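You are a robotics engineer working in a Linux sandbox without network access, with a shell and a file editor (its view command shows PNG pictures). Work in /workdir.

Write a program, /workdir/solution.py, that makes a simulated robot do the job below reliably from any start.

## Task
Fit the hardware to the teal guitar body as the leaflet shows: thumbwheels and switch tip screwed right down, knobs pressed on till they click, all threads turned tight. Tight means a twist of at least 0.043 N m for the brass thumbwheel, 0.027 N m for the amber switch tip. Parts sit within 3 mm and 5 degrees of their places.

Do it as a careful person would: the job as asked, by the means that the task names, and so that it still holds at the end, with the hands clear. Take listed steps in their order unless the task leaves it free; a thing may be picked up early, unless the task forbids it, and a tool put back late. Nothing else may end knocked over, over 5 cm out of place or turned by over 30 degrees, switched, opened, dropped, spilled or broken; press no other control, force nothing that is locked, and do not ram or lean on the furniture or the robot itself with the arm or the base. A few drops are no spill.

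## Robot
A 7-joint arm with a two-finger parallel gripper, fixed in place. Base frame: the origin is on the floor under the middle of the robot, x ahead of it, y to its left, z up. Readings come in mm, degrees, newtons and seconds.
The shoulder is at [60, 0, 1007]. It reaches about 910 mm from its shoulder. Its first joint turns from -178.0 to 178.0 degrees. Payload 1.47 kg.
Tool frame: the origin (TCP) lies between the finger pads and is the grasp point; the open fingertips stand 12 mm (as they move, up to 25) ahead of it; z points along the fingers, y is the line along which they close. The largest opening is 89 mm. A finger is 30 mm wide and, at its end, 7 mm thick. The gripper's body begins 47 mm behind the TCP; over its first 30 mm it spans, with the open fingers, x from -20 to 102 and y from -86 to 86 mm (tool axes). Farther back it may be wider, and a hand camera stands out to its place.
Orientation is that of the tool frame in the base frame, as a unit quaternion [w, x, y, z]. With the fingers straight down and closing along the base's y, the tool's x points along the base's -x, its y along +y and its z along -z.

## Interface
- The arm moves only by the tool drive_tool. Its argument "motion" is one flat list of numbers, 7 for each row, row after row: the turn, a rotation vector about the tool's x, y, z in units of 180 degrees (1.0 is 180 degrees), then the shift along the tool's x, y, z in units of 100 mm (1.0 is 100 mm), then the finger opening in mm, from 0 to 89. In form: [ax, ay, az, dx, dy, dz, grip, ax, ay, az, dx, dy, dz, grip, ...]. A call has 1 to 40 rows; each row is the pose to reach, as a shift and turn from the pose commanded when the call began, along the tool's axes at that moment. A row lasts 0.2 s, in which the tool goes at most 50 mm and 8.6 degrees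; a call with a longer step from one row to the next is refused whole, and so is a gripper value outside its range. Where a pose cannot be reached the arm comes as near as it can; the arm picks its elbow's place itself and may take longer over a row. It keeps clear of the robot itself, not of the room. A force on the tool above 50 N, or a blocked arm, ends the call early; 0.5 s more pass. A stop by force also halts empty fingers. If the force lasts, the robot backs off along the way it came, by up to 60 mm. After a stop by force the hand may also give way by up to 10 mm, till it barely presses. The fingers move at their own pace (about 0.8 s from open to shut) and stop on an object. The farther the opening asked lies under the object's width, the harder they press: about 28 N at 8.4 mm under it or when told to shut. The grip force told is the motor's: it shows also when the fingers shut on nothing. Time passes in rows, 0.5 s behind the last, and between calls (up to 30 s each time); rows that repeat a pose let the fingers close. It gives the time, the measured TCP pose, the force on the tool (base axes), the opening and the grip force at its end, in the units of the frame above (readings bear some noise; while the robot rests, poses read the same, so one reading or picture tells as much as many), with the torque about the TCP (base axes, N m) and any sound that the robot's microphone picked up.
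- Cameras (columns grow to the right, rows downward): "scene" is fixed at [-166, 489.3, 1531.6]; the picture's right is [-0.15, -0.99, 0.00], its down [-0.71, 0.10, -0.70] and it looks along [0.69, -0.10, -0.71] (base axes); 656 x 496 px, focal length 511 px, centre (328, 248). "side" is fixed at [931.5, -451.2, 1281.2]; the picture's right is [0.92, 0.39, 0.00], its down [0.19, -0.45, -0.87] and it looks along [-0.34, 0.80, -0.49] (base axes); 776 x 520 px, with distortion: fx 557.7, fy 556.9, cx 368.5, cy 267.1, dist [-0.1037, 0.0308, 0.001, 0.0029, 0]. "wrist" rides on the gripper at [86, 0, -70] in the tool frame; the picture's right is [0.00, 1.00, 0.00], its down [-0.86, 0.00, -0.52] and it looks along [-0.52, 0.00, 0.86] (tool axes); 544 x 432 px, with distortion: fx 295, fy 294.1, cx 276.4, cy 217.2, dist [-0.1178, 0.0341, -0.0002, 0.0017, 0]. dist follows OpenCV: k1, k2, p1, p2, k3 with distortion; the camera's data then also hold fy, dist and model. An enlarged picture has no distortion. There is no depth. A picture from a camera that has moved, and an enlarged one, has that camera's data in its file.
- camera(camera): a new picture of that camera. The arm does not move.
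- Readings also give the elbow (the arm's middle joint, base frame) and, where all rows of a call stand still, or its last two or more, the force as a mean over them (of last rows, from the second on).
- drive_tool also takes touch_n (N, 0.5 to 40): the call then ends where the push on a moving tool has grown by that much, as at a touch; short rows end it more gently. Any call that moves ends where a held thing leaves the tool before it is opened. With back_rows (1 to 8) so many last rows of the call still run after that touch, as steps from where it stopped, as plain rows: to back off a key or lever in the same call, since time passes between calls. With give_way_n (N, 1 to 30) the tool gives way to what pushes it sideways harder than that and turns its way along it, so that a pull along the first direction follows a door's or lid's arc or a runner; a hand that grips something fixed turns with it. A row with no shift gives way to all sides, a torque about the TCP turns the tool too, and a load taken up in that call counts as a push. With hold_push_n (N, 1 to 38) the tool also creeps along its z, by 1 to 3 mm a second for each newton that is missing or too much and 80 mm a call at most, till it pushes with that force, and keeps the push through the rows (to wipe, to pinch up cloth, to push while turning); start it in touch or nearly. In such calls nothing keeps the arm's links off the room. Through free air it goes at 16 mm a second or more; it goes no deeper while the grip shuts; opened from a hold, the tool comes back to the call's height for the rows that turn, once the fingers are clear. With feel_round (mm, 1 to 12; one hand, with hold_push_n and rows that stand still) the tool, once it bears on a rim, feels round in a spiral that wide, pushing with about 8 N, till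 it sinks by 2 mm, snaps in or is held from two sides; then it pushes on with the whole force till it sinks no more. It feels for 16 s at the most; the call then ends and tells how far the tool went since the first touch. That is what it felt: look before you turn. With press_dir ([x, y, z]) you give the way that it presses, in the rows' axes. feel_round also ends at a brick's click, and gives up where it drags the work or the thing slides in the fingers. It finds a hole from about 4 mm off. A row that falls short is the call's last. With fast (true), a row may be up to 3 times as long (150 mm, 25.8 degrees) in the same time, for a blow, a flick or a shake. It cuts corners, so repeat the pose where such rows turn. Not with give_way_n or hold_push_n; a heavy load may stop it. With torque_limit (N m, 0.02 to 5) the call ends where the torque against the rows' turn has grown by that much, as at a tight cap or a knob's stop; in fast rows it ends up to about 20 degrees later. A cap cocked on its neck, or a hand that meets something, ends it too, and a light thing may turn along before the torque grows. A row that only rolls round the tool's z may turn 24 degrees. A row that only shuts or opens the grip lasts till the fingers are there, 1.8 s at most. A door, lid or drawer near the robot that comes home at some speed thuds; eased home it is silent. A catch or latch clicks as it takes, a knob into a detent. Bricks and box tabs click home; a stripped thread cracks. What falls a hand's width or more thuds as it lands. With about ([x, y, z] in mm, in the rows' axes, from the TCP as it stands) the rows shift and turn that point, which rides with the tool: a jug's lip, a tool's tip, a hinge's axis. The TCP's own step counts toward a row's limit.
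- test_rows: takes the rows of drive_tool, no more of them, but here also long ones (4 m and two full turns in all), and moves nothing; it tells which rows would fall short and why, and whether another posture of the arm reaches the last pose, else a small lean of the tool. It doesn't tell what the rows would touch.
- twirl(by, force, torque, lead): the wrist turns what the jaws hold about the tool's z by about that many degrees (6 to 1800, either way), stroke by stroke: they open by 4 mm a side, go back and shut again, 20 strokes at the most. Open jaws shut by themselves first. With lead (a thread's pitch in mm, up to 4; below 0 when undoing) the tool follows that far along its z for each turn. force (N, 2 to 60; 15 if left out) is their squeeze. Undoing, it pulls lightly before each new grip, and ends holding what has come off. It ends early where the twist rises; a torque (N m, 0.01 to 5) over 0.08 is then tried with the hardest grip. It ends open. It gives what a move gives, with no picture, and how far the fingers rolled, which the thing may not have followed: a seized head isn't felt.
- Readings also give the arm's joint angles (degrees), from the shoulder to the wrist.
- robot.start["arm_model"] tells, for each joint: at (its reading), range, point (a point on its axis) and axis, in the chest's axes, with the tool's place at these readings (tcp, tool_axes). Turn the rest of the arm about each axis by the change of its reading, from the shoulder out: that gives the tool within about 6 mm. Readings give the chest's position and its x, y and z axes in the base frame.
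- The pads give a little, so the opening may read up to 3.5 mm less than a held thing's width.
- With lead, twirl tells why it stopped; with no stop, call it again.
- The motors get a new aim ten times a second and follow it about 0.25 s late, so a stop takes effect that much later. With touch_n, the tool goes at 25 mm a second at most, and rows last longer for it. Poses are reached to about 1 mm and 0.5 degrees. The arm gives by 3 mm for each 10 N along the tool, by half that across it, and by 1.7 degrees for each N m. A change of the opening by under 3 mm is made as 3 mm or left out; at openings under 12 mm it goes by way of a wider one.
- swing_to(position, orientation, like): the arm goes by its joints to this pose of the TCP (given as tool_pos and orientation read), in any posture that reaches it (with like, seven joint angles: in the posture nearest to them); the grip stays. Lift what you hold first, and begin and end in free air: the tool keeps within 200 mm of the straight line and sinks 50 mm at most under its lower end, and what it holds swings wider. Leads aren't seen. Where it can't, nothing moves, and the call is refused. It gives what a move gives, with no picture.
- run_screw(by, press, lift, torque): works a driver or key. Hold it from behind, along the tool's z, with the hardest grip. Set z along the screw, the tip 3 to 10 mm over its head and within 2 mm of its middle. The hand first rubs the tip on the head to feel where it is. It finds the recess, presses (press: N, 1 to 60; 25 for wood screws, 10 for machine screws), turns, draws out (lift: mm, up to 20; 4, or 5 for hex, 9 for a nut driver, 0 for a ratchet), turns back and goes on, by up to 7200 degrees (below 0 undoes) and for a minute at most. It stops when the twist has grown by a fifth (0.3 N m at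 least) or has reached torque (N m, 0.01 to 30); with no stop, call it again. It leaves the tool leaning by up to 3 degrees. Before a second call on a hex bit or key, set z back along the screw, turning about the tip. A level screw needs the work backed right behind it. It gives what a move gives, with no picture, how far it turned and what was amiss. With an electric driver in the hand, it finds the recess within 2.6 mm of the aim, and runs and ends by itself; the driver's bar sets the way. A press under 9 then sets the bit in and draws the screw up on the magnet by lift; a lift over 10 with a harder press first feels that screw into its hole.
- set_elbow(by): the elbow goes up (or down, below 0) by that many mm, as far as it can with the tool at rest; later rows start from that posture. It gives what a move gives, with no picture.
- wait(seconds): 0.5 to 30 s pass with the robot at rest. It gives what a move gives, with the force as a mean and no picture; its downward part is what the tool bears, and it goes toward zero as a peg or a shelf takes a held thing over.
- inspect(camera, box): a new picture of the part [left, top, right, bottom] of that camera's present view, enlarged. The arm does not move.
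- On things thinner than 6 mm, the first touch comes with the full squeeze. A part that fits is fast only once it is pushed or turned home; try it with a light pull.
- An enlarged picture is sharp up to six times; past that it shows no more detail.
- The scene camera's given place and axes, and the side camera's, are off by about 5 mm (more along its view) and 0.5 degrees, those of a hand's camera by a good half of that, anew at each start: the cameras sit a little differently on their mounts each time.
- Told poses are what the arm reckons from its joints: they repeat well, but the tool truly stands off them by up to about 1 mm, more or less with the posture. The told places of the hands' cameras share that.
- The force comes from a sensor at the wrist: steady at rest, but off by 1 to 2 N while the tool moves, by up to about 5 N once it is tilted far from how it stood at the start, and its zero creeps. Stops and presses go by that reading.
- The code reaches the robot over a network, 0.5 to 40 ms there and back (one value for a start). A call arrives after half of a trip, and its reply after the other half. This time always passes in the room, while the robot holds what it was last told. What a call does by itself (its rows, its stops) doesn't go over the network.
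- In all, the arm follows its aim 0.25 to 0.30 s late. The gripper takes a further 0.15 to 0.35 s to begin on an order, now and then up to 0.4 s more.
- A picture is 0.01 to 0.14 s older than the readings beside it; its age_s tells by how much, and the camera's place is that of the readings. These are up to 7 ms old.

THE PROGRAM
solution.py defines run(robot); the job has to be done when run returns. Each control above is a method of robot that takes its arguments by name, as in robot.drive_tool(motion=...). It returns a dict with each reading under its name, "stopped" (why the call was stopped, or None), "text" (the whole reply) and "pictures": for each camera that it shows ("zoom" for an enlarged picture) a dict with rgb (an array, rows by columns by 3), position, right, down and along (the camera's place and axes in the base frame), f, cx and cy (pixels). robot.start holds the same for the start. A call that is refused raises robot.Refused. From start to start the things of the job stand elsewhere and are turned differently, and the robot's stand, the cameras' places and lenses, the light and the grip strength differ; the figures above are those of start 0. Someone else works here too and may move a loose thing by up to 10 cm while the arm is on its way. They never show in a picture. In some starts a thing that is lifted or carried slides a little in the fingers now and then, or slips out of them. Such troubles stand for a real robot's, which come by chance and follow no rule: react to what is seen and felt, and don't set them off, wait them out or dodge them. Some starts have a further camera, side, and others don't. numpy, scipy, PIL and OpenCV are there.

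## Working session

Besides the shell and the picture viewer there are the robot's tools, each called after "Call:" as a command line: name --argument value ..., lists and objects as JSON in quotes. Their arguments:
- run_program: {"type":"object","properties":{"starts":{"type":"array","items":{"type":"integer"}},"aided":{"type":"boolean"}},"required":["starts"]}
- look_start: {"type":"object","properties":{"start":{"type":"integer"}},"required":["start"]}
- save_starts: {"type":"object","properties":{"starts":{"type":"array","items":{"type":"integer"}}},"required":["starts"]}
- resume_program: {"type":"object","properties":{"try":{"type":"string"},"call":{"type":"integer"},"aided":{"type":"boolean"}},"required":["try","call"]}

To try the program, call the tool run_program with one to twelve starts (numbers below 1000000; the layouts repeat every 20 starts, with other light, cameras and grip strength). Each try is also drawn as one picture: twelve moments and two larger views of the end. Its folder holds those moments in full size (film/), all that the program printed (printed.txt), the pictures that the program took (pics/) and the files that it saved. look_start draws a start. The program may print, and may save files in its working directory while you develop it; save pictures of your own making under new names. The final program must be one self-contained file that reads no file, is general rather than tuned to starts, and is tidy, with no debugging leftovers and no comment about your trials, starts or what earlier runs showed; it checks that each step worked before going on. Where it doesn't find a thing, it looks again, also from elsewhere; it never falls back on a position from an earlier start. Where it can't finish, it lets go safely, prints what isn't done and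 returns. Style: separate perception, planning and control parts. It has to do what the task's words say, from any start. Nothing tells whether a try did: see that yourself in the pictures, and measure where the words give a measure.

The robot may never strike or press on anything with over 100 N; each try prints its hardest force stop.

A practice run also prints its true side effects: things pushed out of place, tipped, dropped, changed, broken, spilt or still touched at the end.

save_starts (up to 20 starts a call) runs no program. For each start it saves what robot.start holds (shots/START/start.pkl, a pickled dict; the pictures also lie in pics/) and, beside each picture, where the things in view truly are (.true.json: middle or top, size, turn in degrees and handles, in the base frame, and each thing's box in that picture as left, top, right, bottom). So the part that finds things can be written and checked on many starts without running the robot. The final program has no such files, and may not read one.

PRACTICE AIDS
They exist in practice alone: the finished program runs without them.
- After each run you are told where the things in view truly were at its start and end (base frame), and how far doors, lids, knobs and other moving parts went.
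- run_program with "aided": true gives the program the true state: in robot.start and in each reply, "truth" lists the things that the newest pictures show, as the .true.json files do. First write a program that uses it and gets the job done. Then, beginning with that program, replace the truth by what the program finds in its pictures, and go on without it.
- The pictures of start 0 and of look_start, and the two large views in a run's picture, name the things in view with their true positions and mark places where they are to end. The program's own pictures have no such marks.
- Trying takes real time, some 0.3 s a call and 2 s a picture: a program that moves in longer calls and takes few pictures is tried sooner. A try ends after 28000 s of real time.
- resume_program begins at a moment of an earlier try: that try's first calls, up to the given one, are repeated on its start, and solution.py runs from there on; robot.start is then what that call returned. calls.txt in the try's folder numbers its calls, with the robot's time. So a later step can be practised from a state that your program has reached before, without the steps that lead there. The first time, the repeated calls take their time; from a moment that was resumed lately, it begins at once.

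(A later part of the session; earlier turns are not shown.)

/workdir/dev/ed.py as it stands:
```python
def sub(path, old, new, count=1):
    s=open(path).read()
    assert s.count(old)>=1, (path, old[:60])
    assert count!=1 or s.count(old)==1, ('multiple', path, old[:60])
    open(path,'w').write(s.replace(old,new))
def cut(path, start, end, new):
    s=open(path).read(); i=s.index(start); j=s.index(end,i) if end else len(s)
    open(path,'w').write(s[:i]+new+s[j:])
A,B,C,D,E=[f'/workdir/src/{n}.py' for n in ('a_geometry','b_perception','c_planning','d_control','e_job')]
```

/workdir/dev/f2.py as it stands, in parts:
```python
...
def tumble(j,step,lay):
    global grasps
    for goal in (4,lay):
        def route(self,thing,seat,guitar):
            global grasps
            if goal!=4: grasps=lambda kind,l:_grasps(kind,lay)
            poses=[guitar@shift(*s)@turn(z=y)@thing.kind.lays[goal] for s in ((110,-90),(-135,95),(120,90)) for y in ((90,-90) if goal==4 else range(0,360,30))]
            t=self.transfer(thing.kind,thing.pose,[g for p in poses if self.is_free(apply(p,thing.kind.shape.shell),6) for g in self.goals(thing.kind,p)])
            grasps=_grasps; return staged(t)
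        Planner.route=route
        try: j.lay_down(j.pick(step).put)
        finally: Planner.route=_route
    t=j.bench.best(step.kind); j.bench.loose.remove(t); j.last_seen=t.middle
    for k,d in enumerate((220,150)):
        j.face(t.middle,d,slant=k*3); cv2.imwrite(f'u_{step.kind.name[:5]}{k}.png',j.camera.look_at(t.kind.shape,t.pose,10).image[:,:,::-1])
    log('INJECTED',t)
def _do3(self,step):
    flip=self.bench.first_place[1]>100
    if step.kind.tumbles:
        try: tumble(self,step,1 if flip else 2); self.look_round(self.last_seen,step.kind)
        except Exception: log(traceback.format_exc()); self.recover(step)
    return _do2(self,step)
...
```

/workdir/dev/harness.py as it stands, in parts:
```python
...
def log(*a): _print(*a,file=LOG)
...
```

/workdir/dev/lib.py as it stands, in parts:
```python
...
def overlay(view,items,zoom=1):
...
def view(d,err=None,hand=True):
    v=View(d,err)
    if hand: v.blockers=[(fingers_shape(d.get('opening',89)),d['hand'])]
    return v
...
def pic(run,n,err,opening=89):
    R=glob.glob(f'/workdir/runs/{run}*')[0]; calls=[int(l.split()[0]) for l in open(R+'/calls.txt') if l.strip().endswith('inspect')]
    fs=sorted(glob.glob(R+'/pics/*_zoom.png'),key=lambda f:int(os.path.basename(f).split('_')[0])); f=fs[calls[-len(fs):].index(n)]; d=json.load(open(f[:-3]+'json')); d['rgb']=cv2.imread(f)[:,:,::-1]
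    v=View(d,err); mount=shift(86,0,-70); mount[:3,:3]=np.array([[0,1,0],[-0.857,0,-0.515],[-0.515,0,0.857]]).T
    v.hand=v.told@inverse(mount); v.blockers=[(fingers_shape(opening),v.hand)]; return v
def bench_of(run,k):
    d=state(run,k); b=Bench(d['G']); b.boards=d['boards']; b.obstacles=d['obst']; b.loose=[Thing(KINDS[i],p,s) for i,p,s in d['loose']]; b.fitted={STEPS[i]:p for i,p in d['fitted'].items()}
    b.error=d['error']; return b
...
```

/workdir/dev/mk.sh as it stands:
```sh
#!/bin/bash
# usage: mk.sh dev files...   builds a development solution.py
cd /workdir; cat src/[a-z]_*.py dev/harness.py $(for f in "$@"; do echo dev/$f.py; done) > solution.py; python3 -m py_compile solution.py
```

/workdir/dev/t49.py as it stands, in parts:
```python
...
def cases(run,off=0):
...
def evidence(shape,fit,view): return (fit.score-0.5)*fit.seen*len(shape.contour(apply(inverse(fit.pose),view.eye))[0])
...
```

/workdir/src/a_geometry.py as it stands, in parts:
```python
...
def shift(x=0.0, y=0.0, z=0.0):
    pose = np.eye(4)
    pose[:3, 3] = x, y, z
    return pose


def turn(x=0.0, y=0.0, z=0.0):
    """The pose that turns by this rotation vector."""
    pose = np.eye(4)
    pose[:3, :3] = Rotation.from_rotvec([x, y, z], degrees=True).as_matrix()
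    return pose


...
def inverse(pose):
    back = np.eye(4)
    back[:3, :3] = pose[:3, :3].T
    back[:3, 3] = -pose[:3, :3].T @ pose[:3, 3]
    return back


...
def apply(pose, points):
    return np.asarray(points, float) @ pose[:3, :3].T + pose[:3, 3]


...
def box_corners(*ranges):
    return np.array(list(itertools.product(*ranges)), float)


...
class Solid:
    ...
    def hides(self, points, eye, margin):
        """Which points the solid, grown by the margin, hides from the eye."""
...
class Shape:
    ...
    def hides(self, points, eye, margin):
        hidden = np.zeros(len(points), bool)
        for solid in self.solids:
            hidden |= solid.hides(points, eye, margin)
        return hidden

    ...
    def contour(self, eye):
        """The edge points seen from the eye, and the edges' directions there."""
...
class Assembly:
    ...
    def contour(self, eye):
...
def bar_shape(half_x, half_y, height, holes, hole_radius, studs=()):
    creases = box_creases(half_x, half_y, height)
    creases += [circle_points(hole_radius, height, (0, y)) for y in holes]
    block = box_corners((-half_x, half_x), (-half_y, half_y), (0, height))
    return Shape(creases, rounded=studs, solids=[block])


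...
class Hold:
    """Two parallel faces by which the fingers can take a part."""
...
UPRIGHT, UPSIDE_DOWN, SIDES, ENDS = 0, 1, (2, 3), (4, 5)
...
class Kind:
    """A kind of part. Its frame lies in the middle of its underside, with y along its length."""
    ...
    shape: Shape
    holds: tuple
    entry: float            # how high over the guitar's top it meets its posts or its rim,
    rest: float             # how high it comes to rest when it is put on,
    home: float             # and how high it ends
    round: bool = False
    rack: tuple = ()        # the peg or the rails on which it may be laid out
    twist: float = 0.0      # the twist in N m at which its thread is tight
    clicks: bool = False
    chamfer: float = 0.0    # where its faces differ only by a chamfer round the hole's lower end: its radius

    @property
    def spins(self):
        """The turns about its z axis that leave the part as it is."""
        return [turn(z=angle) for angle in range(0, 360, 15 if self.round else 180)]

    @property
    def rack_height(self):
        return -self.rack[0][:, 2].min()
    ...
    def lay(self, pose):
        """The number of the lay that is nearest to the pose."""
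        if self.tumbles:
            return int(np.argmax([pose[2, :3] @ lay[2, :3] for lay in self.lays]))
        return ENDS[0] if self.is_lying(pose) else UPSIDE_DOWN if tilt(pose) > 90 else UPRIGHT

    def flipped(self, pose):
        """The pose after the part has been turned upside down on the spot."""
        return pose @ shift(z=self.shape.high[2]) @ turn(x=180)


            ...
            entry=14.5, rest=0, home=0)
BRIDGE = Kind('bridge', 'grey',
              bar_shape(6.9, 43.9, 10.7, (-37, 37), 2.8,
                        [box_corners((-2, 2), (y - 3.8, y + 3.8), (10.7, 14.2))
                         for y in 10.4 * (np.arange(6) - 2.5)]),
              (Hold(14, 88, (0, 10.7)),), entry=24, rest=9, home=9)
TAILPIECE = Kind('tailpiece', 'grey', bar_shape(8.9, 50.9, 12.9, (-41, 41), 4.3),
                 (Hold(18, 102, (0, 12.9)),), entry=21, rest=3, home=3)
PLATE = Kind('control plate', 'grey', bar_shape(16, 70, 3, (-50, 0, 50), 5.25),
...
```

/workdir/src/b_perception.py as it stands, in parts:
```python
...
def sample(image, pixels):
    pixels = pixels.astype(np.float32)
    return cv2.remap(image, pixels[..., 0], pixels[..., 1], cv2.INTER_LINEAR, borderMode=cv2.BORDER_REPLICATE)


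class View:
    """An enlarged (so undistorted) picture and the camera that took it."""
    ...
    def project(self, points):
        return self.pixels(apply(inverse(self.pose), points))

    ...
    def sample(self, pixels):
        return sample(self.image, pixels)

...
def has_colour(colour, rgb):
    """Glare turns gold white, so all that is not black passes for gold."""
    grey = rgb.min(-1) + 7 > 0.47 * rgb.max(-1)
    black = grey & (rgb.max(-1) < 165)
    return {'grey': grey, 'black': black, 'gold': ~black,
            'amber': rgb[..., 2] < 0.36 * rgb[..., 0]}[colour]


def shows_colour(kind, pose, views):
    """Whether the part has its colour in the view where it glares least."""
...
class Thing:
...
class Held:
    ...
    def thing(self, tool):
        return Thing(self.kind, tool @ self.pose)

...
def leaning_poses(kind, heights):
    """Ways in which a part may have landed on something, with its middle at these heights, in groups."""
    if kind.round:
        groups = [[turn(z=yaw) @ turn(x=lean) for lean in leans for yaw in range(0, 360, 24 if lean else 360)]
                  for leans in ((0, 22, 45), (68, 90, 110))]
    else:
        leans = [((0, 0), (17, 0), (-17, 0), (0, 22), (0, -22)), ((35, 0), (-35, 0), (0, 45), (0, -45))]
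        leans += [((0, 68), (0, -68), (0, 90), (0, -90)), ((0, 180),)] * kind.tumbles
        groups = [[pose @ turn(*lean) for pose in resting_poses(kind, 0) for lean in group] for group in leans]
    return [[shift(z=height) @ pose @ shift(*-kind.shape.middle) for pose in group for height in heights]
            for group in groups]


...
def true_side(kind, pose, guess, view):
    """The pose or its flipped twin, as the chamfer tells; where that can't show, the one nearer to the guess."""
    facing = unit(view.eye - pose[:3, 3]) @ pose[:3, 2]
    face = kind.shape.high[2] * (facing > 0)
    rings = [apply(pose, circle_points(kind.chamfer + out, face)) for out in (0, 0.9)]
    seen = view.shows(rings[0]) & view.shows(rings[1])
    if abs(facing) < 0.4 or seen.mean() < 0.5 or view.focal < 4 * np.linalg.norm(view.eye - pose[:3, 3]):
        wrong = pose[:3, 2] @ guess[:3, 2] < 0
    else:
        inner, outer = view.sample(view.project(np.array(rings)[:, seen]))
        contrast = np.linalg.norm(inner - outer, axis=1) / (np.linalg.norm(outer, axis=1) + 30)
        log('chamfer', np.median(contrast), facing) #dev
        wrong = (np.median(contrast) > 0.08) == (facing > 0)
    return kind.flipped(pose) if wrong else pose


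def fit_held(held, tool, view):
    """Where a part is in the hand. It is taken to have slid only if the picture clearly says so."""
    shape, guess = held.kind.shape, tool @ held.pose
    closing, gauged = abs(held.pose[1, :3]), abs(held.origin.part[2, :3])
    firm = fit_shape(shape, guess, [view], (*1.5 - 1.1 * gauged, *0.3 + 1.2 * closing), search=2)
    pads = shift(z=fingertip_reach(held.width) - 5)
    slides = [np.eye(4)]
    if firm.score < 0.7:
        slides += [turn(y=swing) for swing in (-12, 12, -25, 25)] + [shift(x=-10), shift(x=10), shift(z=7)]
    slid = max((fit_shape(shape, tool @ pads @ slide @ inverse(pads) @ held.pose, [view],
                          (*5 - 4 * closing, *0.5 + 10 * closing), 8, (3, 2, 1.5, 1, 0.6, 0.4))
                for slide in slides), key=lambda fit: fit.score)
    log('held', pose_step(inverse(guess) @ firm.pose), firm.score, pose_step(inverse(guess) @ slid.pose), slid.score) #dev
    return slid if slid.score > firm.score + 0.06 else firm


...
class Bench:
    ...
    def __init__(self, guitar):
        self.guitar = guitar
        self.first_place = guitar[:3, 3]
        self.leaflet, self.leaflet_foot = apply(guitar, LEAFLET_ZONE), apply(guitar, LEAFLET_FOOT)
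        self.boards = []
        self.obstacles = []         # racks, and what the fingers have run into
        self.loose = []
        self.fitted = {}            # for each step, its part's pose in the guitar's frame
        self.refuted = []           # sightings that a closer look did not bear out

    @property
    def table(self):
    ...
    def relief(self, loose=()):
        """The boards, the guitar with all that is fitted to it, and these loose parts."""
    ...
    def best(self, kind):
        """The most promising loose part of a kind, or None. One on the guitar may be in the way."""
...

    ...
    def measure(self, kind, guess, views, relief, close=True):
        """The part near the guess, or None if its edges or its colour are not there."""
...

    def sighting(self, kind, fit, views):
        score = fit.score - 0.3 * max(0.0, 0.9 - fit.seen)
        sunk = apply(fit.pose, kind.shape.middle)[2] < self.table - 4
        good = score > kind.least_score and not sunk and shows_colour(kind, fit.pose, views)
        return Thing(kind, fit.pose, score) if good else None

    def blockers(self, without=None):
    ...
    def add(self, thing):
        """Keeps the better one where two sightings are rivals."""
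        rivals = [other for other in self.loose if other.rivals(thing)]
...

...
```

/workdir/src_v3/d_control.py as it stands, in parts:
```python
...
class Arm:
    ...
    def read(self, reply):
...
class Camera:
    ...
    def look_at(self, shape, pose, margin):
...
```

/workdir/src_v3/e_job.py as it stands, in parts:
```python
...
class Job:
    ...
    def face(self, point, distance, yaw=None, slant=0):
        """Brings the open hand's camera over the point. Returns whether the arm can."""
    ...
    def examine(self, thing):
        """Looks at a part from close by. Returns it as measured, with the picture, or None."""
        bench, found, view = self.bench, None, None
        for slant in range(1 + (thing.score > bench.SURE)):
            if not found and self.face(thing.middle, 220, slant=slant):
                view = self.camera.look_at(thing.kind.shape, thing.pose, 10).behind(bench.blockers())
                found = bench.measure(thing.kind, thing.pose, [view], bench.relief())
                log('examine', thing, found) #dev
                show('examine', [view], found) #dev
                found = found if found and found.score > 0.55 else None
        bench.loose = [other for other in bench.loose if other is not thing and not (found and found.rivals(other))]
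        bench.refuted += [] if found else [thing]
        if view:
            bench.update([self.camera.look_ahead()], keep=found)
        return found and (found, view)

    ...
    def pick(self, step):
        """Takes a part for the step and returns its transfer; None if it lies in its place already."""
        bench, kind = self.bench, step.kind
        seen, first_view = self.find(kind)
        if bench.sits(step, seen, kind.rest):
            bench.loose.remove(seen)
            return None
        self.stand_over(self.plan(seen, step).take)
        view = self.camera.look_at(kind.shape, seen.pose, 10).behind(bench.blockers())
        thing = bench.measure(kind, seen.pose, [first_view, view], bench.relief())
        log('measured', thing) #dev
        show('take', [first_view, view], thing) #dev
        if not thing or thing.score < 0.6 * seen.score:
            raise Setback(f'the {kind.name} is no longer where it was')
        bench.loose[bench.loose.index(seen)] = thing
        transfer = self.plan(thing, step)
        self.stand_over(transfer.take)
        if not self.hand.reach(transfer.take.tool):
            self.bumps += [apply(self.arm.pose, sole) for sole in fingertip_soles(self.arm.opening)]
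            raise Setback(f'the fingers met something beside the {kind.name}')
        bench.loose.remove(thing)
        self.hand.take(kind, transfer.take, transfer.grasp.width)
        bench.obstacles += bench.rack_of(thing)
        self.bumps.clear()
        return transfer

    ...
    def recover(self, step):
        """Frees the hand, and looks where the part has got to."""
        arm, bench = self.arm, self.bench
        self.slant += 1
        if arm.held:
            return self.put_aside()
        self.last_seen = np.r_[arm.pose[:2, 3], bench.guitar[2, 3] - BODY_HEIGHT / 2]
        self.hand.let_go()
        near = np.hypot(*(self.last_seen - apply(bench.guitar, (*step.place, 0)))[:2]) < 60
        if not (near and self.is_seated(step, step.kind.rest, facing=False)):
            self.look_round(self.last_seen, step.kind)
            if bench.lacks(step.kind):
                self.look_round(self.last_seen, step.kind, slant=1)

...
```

View /tmp/m.png

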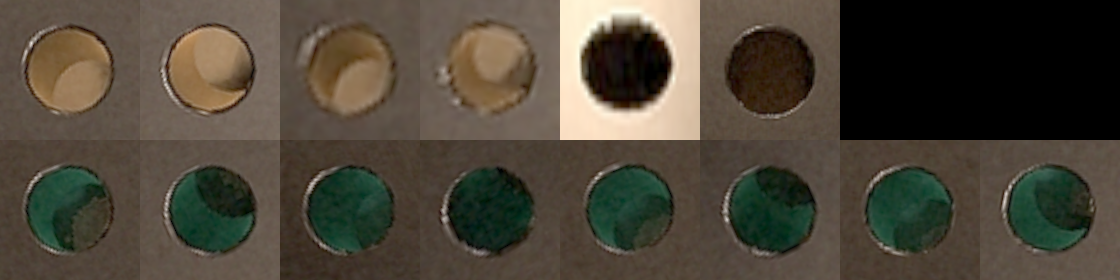

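```bash
cd /workdir && python3 - <<'E'
import cv2,numpy as np
ims=[cv2.imread(f'runs/032_start73/{n}.jpg') for n in ('o0042_examine0','o0060_examine0')]
cv2.imwrite('/tmp/m.png',np.hstack(ims))
E
```

```text
(no output)
```

View /tmp/m.png

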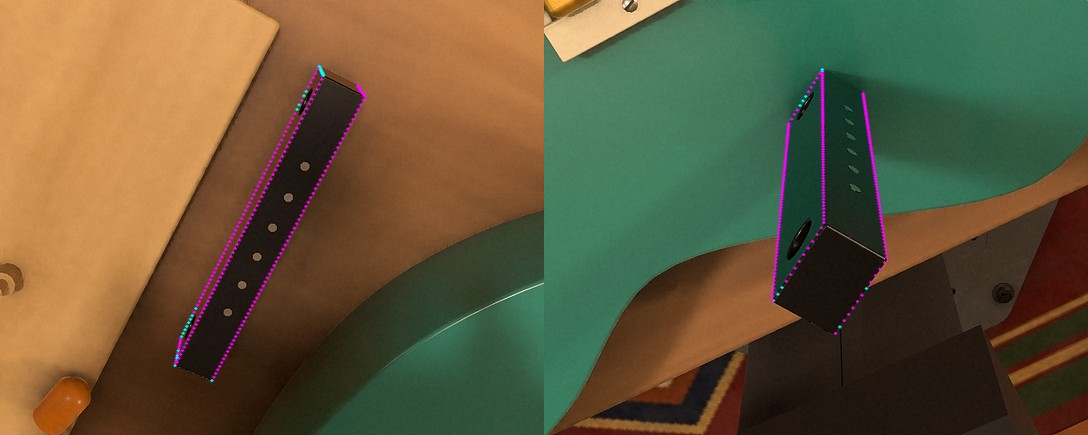

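```bash
cd /workdir/dev && cat > t51.py <<'E'
from t49 import *
ims=[]; K=BRIDGE
for run in ('031_start67','031_start69','031_start70'):
    n,kind,p,T=[c for c in cases(run) if c[1] is K][0]; b=bench_of(run,6); v=pic(run,n,b.error)
    t=b.measure(K,b.best(K).pose,[v],b.relief())
    grid=np.dstack([*np.meshgrid(np.linspace(-12,12,240),np.linspace(-5,48,530),indexing='ij'),np.full((240,530),10.7)])
    px=v.project(apply(t.pose,grid)); o=View.__new__(View); im=overlay(v,[(K.shape,t.pose)],3)
    ims.append(np.hstack([v.sample(px)[:,:,::-1],sample(im,(px+.5)*3-.5)]))
cv2.imwrite('/tmp/m.png',np.vstack(ims).astype(np.uint8))
E
python3 t51.py
```

```text
(no output)
```

View /tmp/m.png

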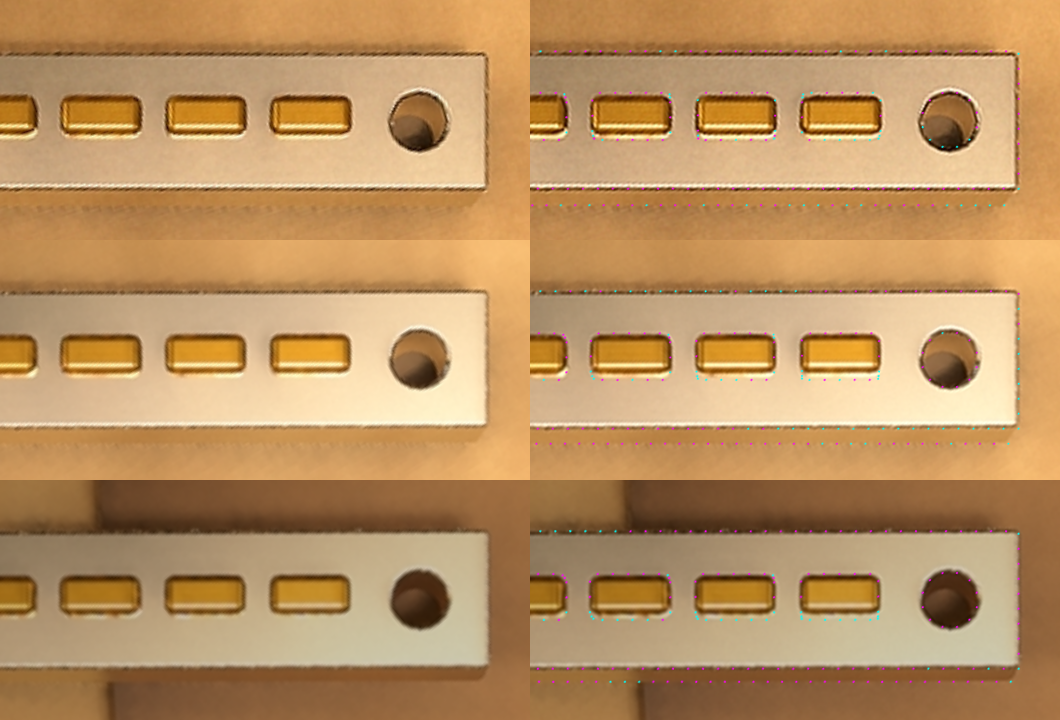

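```bash
cd /workdir && python3 - <<'E'
exec(open('/workdir/dev/ed.py').read())
sub(A,"""    clicks: bool = False
""","""    clicks: bool = False
    reversible: bool = False    # it is the same either way up
""")
sub(A,"""BRIDGE = Kind('bridge', 'grey',
              bar_shape(6.9, 43.9, 10.7, (-37, 37), 2.8,
                        [box_corners((-2, 2), (y - 3.8, y + 3.8), (10.7, 14.2))
                         for y in 10.4 * (np.arange(6) - 2.5)]),
""","""SADDLES = box_corners((0,), 10.4 * (np.arange(6) - 2.5), (12.45,))
BRIDGE = Kind('bridge', 'grey',
              bar_shape(6.9, 43.9, 10.7, (-37, 37), 2.8,
                        SADDLES[:, None] + box_corners((-2, 2), (-3.8, 3.8), (-1.75, 1.75))),
""")
sub(A,"(Hold(18, 102, (0, 12.9)),), entry=21, rest=3, home=3)","(Hold(18, 102, (0, 12.9)),), entry=21, rest=3, home=3, reversible=True)")
sub(A,'''    def flipped(self, pose):
        """The pose after the part has been turned upside down on the spot."""
        return pose @ shift(z=self.shape.high[2]) @ turn(x=180)
''','''    def rolled(self, pose, angle):
        """The pose after the part has been turned on the spot about its y axis."""
        return pose @ shift(*self.shape.middle) @ turn(y=angle) @ shift(*-self.shape.middle)
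''')
sub(B,"    return kind.flipped(pose) if wrong else pose\n","    return kind.rolled(pose, 180) @ turn(z=180) if wrong else pose\n")
sub(B,"        leans += [((0, 68), (0, -68), (0, 90), (0, -90)), ((0, 180),)] * kind.tumbles\n",
"""        leans += [((0, 68), (0, -68), (0, 90), (0, -90))] * kind.tumbles
        leans += [((0, 180),)] * (kind.tumbles and not kind.reversible)
""")
sub(B,"""            'amber': rgb[..., 2] < 0.36 * rgb[..., 0]}[colour]""","""            'amber': rgb[..., 2] < 0.36 * rgb[..., 0], 'brass': rgb[..., 2] < 0.42 * rgb[..., 1]}[colour]""")
sub(B,'''def fit_held(held, tool, view):''','''def evidence(thing, view):
    """How much speaks for a sighting: the edges found less those missed, and the brass of a bridge's saddles."""
    shape, eye = thing.kind.shape, apply(inverse(thing.pose), view.eye)
    edges = (thing.score - 0.5) * len(shape.contour(eye)[0])
    if thing.kind is not BRIDGE or shape.solids[-1].hides(SADDLES, eye, 0).any():
        return edges
    brass = has_colour('brass', view.sample(view.project(apply(thing.pose, SADDLES))[None]))
    return edges + 120 * (brass.mean() - 0.5)


def fit_held(held, tool, view):''')
sub(B,"""        self.refuted = []           # sightings that a closer look did not bear out
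""","""        self.refuted = []           # sightings that a closer look did not bear out
        self.mishandled = set()     # the kinds of which a part may have been dropped or knocked over
""")
sub(B,'''    def sighting(self, kind, fit, views):
        score = fit.score - 0.3 * max(0.0, 0.9 - fit.seen)
        sunk = apply(fit.pose, kind.shape.middle)[2] < self.table - 4
        good = score > kind.least_score and not sunk and shows_colour(kind, fit.pose, views)
        return Thing(kind, fit.pose, score) if good else None
''','''    def measure_again(self, thing, views):
        """A sighted part from close by, or None. A block that may have tumbled is tried on each long face."""
        kind, guesses, relief = thing.kind, [thing.pose], self.relief()
        if kind.tumbles and kind in self.mishandled and kind.lay(thing.pose) not in ENDS:
            guesses += [kind.rolled(thing.pose, angle) for angle in (90, 180, 270)]
        things = [self.measure(kind, guess, views, relief) for guess in guesses
                  if not (kind.reversible and kind.lay(guess) == UPSIDE_DOWN)]
        log('   lays', [t and (kind.lay(t.pose), round(t.score, 2), round(evidence(t, views[-1]))) for t in things]) #dev
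        return max(filter(None, things), key=lambda thing: evidence(thing, views[-1]), default=None)

    def sighting(self, kind, fit, views):
        score = fit.score - 0.3 * max(0.0, 0.9 - fit.seen)
        plain = kind.tumbles and kind.lay(fit.pose) != UPRIGHT     # a bare outline fits by chance more easily
        sunk = apply(fit.pose, kind.shape.middle)[2] < self.table - 4
        good = score > (0.55 if plain else kind.least_score) and not sunk and shows_colour(kind, fit.pose, views)
        return Thing(kind, fit.pose, score) if good else None
''')
sub(E,"found = bench.measure(thing.kind, thing.pose, [view], bench.relief())","found = bench.measure_again(thing, [view])")
sub(E,"thing = bench.measure(kind, seen.pose, [first_view, view], bench.relief())","thing = bench.measure_again(seen, [first_view, view])")
sub(E,"""        self.slant += 1
        if arm.held:""","""        self.slant += 1
        bench.mishandled.add(step.kind)
        if arm.held:""")
E
grep -n "flipped" src/*.py dev/f2.py; sed -i 's/    t=j.bench.best(step.kind); j.bench.loose.remove(t)/    j.bench.mishandled.add(step.kind); t=j.bench.best(step.kind); j.bench.loose.remove(t)/' dev/f2.py; python3 - <<'E'
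import re
s=open('/workdir/dev/f2.py').read()
s=s.replace("    for k,d in enumerate((220,150)):\n        j.face(t.middle,d,slant=k*3); cv2.imwrite(f'u_{step.kind.name[:5]}{k}.png',j.camera.look_at(t.kind.shape,t.pose,10).image[:,:,::-1])\n","")
s=s.replace("tumble(self,step,1 if flip else 2)","tumble(self,step,1 if flip and step.kind is not TAILPIECE else 2)")
open('/workdir/dev/f2.py','w').write(s)
E
dev/mk.sh f2
```

```text
src/b_perception.py:527:    """The pose or its flipped twin, as the chamfer tells; where that can't show, the one nearer to the guess."""
```

Call:
run_program --starts '[69,64]' --aided true

```text
start 69: the program ran to its end; ended at 1427 s after 666 calls; force stops 0; side effects: none; picture: runs/035_start69/film.png
truly, at the start (base frame, mm): teal guitar body middle [392.0, 294.0, 773.0], turned -45.0 degrees; black bridge pickup middle [641.0, 155.0, 761.0], turned 86.0 degrees; cream pickup ring middle [546.0, 40.0, 752.0], turned -47.0 degrees; gold neck pickup middle [680.0, 15.0, 761.0], turned -84.0 degrees; cream pickup ring middle [615.0, -39.0, 752.0], turned -142.0 degrees; six-saddle bridge middle [195.0, 563.0, 755.0], turned 45.0 degrees; black tailpiece middle [264.0, 528.0, 754.0], turned -45.0 degrees; white control plate middle [92.0, 460.0, 757.0], turned -45.0 degrees; brass thumbwheel middle [136.0, 560.0, 757.0], turned -45.0 degrees; black dome knob middle [91.0, 537.0, 757.0], turned -45.0 degrees; brass thumbwheel middle [192.0, 503.0, 757.0], turned -45.0 degrees; black dome knob middle [130.0, 498.0, 757.0], turned -45.0 degrees; amber switch tip middle [169.0, 459.0, 757.0], turned -45.0 degrees; pickup board middle [617.0, 51.0, 744.0], turned -47.0 degrees
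truly, at the end (base frame, mm): teal guitar body middle [392.0, 293.0, 773.0], turned -45.0 degrees; black bridge pickup middle [382.0, 303.0, 783.0], turned -45.0 degrees; cream pickup ring middle [382.0, 302.0, 786.0], turned -45.0 degrees; gold neck pickup middle [442.0, 244.0, 783.0], turned 135.0 degrees; cream pickup ring middle [442.0, 244.0, 786.0], turned -45.0 degrees; six-saddle bridge middle [346.0, 341.0, 798.0], turned -45.0 degrees; black tailpiece middle [310.0, 375.0, 791.0], turned -45.0 degrees; white control plate middle [92.0, 460.0, 757.0], turned -45.0 degrees; brass thumbwheel middle [371.0, 366.0, 789.0], turned -66.0 degrees; black dome knob middle [91.0, 537.0, 757.0], turned -45.0 degrees; brass thumbwheel middle [319.0, 314.0, 789.0], turned -126.0 degrees; black dome knob middle [130.0, 498.0, 757.0], turned -45.0 degrees; amber switch tip middle [169.0, 459.0, 757.0], turned -45.0 degrees; guitar hardware leaflet middle [642.0, 506.0, 873.0], turned -42.0 degrees; hardware board middle [156.0, 523.0, 750.0], turned -45.0 degrees; pickup board middle [617.0, 51.0, 744.0], turned -47.0 degrees
Trying again: the fingers cannot get at the gold pickup.
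Trying again: the fingers cannot get at the gold pickup.
Trying again: the fingers cannot get at the gold pickup.
Trying again: the fingers cannot get at the gold pickup.
Trying again: the fingers cannot get at the gold pickup.
Trying again: the part slipped out of the fingers.
Trying again: the part slipped out of the fingers.
All the hardware is fitted.

start 64: the program ran to its end; ended at 1299 s after 593 calls; force stops 0; side effects: none; picture: runs/035_start64/film.png
truly, at the start (base frame, mm): teal guitar body middle [421.0, -123.0, 773.0], turned -88.0 degrees; black bridge pickup middle [490.0, -410.0, 761.0], turned -90.0 degrees; cream pickup ring middle [370.0, -410.0, 752.0], turned -90.0 degrees; gold neck pickup middle [536.0, -487.0, 761.0], turned 63.0 degrees; cream pickup ring middle [311.0, -531.0, 750.0], turned -47.0 degrees; six-saddle bridge middle [478.0, 219.0, 755.0], turned 3.0 degrees; black tailpiece middle [524.0, 222.0, 754.0], turned 3.0 degrees; white control plate middle [332.0, 212.0, 757.0], turned -87.0 degrees; brass thumbwheel middle [432.0, 257.0, 757.0], turned -87.0 degrees; black dome knob middle [383.0, 269.0, 757.0], turned -87.0 degrees; brass thumbwheel middle [436.0, 177.0, 757.0], turned -87.0 degrees; black dome knob middle [386.0, 215.0, 757.0], turned -87.0 degrees; amber switch tip middle [389.0, 160.0, 757.0], turned -87.0 degrees; hardware board middle [422.0, 216.0, 750.0], turned -87.0 degrees
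truly, at the end (base frame, mm): teal guitar body middle [420.0, -124.0, 773.0], turned -88.0 degrees; black bridge pickup middle [420.0, -109.0, 783.0], turned 92.0 degrees; cream pickup ring middle [422.0, -195.0, 786.0], turned -89.0 degrees; gold neck pickup middle [422.0, -195.0, 783.0], turned -88.0 degrees; cream pickup ring middle [420.0, -109.0, 786.0], turned 92.0 degrees; six-saddle bridge middle [418.0, -58.0, 798.0], turned -88.0 degrees; black tailpiece middle [416.0, -8.0, 791.0], turned -88.0 degrees; white control plate middle [332.0, 212.0, 757.0], turned -87.0 degrees; brass thumbwheel middle [380.0, -59.0, 789.0], turned -125.0 degrees; black dome knob middle [383.0, 270.0, 757.0], turned -87.0 degrees; brass thumbwheel middle [454.0, -57.0, 789.0], turned -126.0 degrees; black dome knob middle [386.0, 215.0, 757.0], turned -87.0 degrees; amber switch tip middle [389.0, 160.0, 757.0], turned -87.0 degrees; hardware board middle [422.0, 217.0, 750.0], turned -87.0 degrees; guitar hardware leaflet middle [794.0, -158.0, 873.0], turned -84.0 degrees; pickup board middle [430.0, -450.0, 744.0], turned -90.0 degrees
Trying again: the fingers cannot get at the tailpiece.
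Trying again: the fingers cannot get at the tailpiece.
All the hardware is fitted.
```

```bash
cd /workdir; for r in 69 64; do echo "## $r"; grep -E '^   lays|^examine|!!!|INJ|FAULT|^plan' runs/035_start$r/log.txt | grep -v -E 'thumb|ring' | awk '/INJ/{p=1} p' | sed -E 's/np.float64//g; s/ at \[.*//; s/examine [^ ]* t[0-9]* s[^ ]*/ex/' | cut -c1-100 | awk '/^   lays/{l=$0; next} /^plan/{next} {print $0, l; l=""}' | cut -c1-150 | head -36; grep -E '^   \[T\]' runs/035_start$r/log.txt | tail -12 | grep -o -E '(pickup|bridge|tailpi) [0-9,-]+ y-?[0-9]+ t[0-9]+' | awk '{print $1,$4}' | sort -u | tr '\n' ' '; done
```

```text
## 69
INJECTED pickub(110.5,-90.8,10.9 t180 s1.00) 
ex pickub(110.9,-87.9,9.1 t177 s0.93)    lays [(1, 0.93, 74), None, None, None]
ex pickub(120.9,90.5,34.8 t90 s0.77)    lays [(5, 0.77, 24)]
ex pickub(110.2,-87.8,10.9 t1 s0.97)    lays [(0, 0.97, 150), (2, 0.61, 26), (1, 0.95, 78), (3, 0.72, 46)]
ex pickug(414.5,6.5,-21.0 t0 s0.79)    lays [(0, 0.79, 91)]
ex None    lays [None]
ex pickug(111.7,-93.3,32.1 t90 s0.91)    lays [(5, 0.91, 70)]
INJECTED pickug(107.9,-91.0,12.4 t180 s1.00)    lays [(5, (0.93), 74)]
ex None    lays [None, None, None, None]
ex pickug(110.9,-91.1,9.2 t177 s0.86)    lays [None, None, None, (1, 0.86, 61)]
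ex pickug(119.4,86.7,32.5 t86 s0.90)    lays [(5, 0.9, 126)]
ex pickug(111.7,-89.2,11.1 t1 s0.93)    lays [(0, 0.93, 135), (2, 0.56, 11), (1, 0.85, 60), (3, 0.66, 40)]
!!! Trying again: the fingers cannot get at the gold pickup. @ 314 
ex pickug(112.5,-88.9,13.0 t0 s0.82)    lays [(0, 0.82, 101), (2, 0.64, 25), (1, 0.76, 45), (3, 0.71, 67)]
!!! Trying again: the fingers cannot get at the gold pickup. @ 321 
ex pickug(111.2,-88.0,13.0 t0 s0.83)    lays [(0, 0.83, 94), None, (1, 0.61, 16), (3, 0.63, 41)]
!!! Trying again: the fingers cannot get at the gold pickup. @ 328 
ex pickug(112.1,-89.3,13.0 t0 s0.75)    lays [(0, 0.75, 78), None, (1, 0.65, 26), (3, 0.65, 49)]
!!! Trying again: the fingers cannot get at the gold pickup. @ 336 
ex pickug(113.3,-90.5,10.9 t0 s0.87)    lays [(0, 0.87, 119), None, (1, 0.74, 42), None]
!!! Trying again: the fingers cannot get at the gold pickup. @ 343 
ex pickug(110.9,-89.6,10.9 t0 s0.82)    lays [(0, 0.82, 101), None, (1, 0.8, 52), None]
!!! Trying again: the part slipped out of the fingers. @ 358    lays [(0, (0.79), 92), None, (1, (0.86), 63), None]
ex pickug(98.7,-42.5,12.9 t0 s0.88)    lays [(0, 0.88, 110), None, (1, 0.86, 51), None]
!!! Trying again: the part slipped out of the fingers. @ 425    lays [(0, (0.96), 222)]
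ex bridg(-315.9,53.5,-27.0 t0 s0.69)    lays [(0, 0.69, 125)]
ex bridg(121.4,92.3,42.4 t89 s0.72)    lays [(4, 0.72, 132)]
INJECTED bridg(109.9,-89.9,8.3 t180 s1.00)    lays [(4, (0.88), 57)]
ex bridg(109.2,-89.2,7.0 t180 s0.98)    lays [(1, 0.98, 92), (1, 0.77, 55), None, None]
ex bridg(119.9,91.0,43.9 t90 s0.58)    lays [(5, 0.58, 3)]
ex bridg(110.8,-88.8,7.1 t0 s0.81)    lays [(0, 0.81, 165), (1, 0.79, 55), (1, 0.99, 95), None]
ex tailp(-241.0,76.6,-27.6 t0 s0.82)    lays [(0, 0.82, 83)]
ex tailp(122.0,89.6,46.7 t88 s0.81)    lays [(4, 0.81, 64)]
INJECTED tailp(109.9,-89.8,10.7 t90 s1.00)    lays [(4, (0.78), 46)]
ex tailp(111.1,-90.2,8.8 t90 s0.88)    lays [(2, 0.88, 101), (3, 0.91, 95), None]
ex tailp(-136.1,95.3,47.1 t91 s0.82)    lays [(4, 0.82, 57)]
bridge t0 pickup t0 tailpi t0 ## 64
INJECTED pickub(109.2,-89.4,19.4 t90 s1.00) 
ex pickub(111.0,-91.3,16.1 t88 s0.98)    lays [(2, 0.76, 80), None, (3, 0.98, 82), None]
ex pickub(121.7,87.6,32.4 t89 s0.87)    lays [(4, 0.87, 39)]
ex pickub(112.2,-91.7,9.9 t179 s0.96)    lays [None, (2, 0.59, 15), (1, 0.96, 79), (3, 0.69, 52)]
ex pickub(121.6,88.8,32.3 t89 s0.85)    lays [(5, 0.85, 37)]
ex pickub(110.6,-90.3,11.1 t1 s0.98)    lays [(0, 0.98, 153), (2, 0.77, 65), (1, 0.95, 78), (3, 0.64, 31)]
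ex pickug(381.2,103.6,-21.0 t0 s0.90)    lays [(0, 0.9, 115)]
ex pickug(106.6,-97.1,22.2 t95 s0.82)    lays [(5, 0.82, 100)]
ex pickug(111.7,-92.4,34.9 t90 s0.79)    lays [(5, 0.79, 52)]
ex pickug(120.8,89.8,12.9 t0 s0.72)    lays [(0, 0.72, 68), None, (1, 0.85, 49), None]
ex bridg(-326.6,71.4,-27.0 t0 s0.65)    lays [(0, 0.65, 112)]
ex bridg(121.7,89.0,43.2 t91 s0.73)    lays [(4, 0.73, 37)]
INJECTED bridg(108.7,-90.0,8.2 t90 s1.00)    lays [(4, (0.62), 80)]
ex bridg(108.6,-90.2,7.1 t180 s0.77)    lays [(1, 0.77, 52), (3, 0.72, 44), None, None]
ex None    lays [None]
ex bridg(-135.9,95.6,43.9 t90 s0.77)    lays [(4, 0.77, 65)]
ex bridg(109.0,-90.1,7.1 t0 s0.80)    lays [(0, 0.8, 161), None, (1, 0.98, 94), (1, 0.57, 14)]
ex tailp(-327.3,117.5,-27.6 t0 s0.95)    lays [(0, 0.95, 118)]
ex tailp(122.0,91.7,47.1 t88 s0.95)    lays [(4, 0.95, 125)]
INJECTED tailp(110.6,-90.1,7.5 t90 s1.00)    lays [(4, (0.87), 60)]
ex tailp(112.3,-91.8,8.9 t90 s0.92)    lays [(2, 0.86, 94), (3, 0.92, 95), None]
!!! Trying again: the fingers cannot get at the tailpiece. @ 512 
ex tailp(112.6,-91.9,8.8 t90 s0.91)    lays [(3, 0.95, 103), None, (2, 0.91, 106)]
!!! Trying again: the fingers cannot get at the tailpiece. @ 520 
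ex tailp(111.5,-92.4,8.2 t93 s0.91)    lays [(2, 0.91, 112), (3, 0.91, 97), None]
ex tailp(-136.2,94.9,50.9 t90 s0.86)    lays [(4, 0.86, 75)]
ex tailp(110.9,-90.6,6.5 t0 s0.87)    lays [(0, 0.87, 100), None, (3, 0.58, 22)]
!!! All the hardware is fitted. @ 593    lays [(0, (0.89), 80), None, None]
bridge t0 pickup t0 tailpi t0 
```

```bash
cd /workdir && ls && wc -l src/*.py && cat dev/mk.sh && ls runs 2>/dev/null | tail -3
```

```text
__pycache__
dev
pics
runs
shots
solution.py
src
src_v1
src_v2
src_v3
start0
view
   522 src/a_geometry.py
   800 src/b_perception.py
   453 src/c_planning.py
   347 src/d_control.py
   418 src/e_job.py
  2540 total
#!/bin/bash
# usage: mk.sh dev files...   builds a development solution.py
cd /workdir; cat src/[a-z]_*.py dev/harness.py $(for f in "$@"; do echo dev/$f.py; done) > solution.py; python3 -m py_compile solution.py
034_start67
035_start64
035_start69
```

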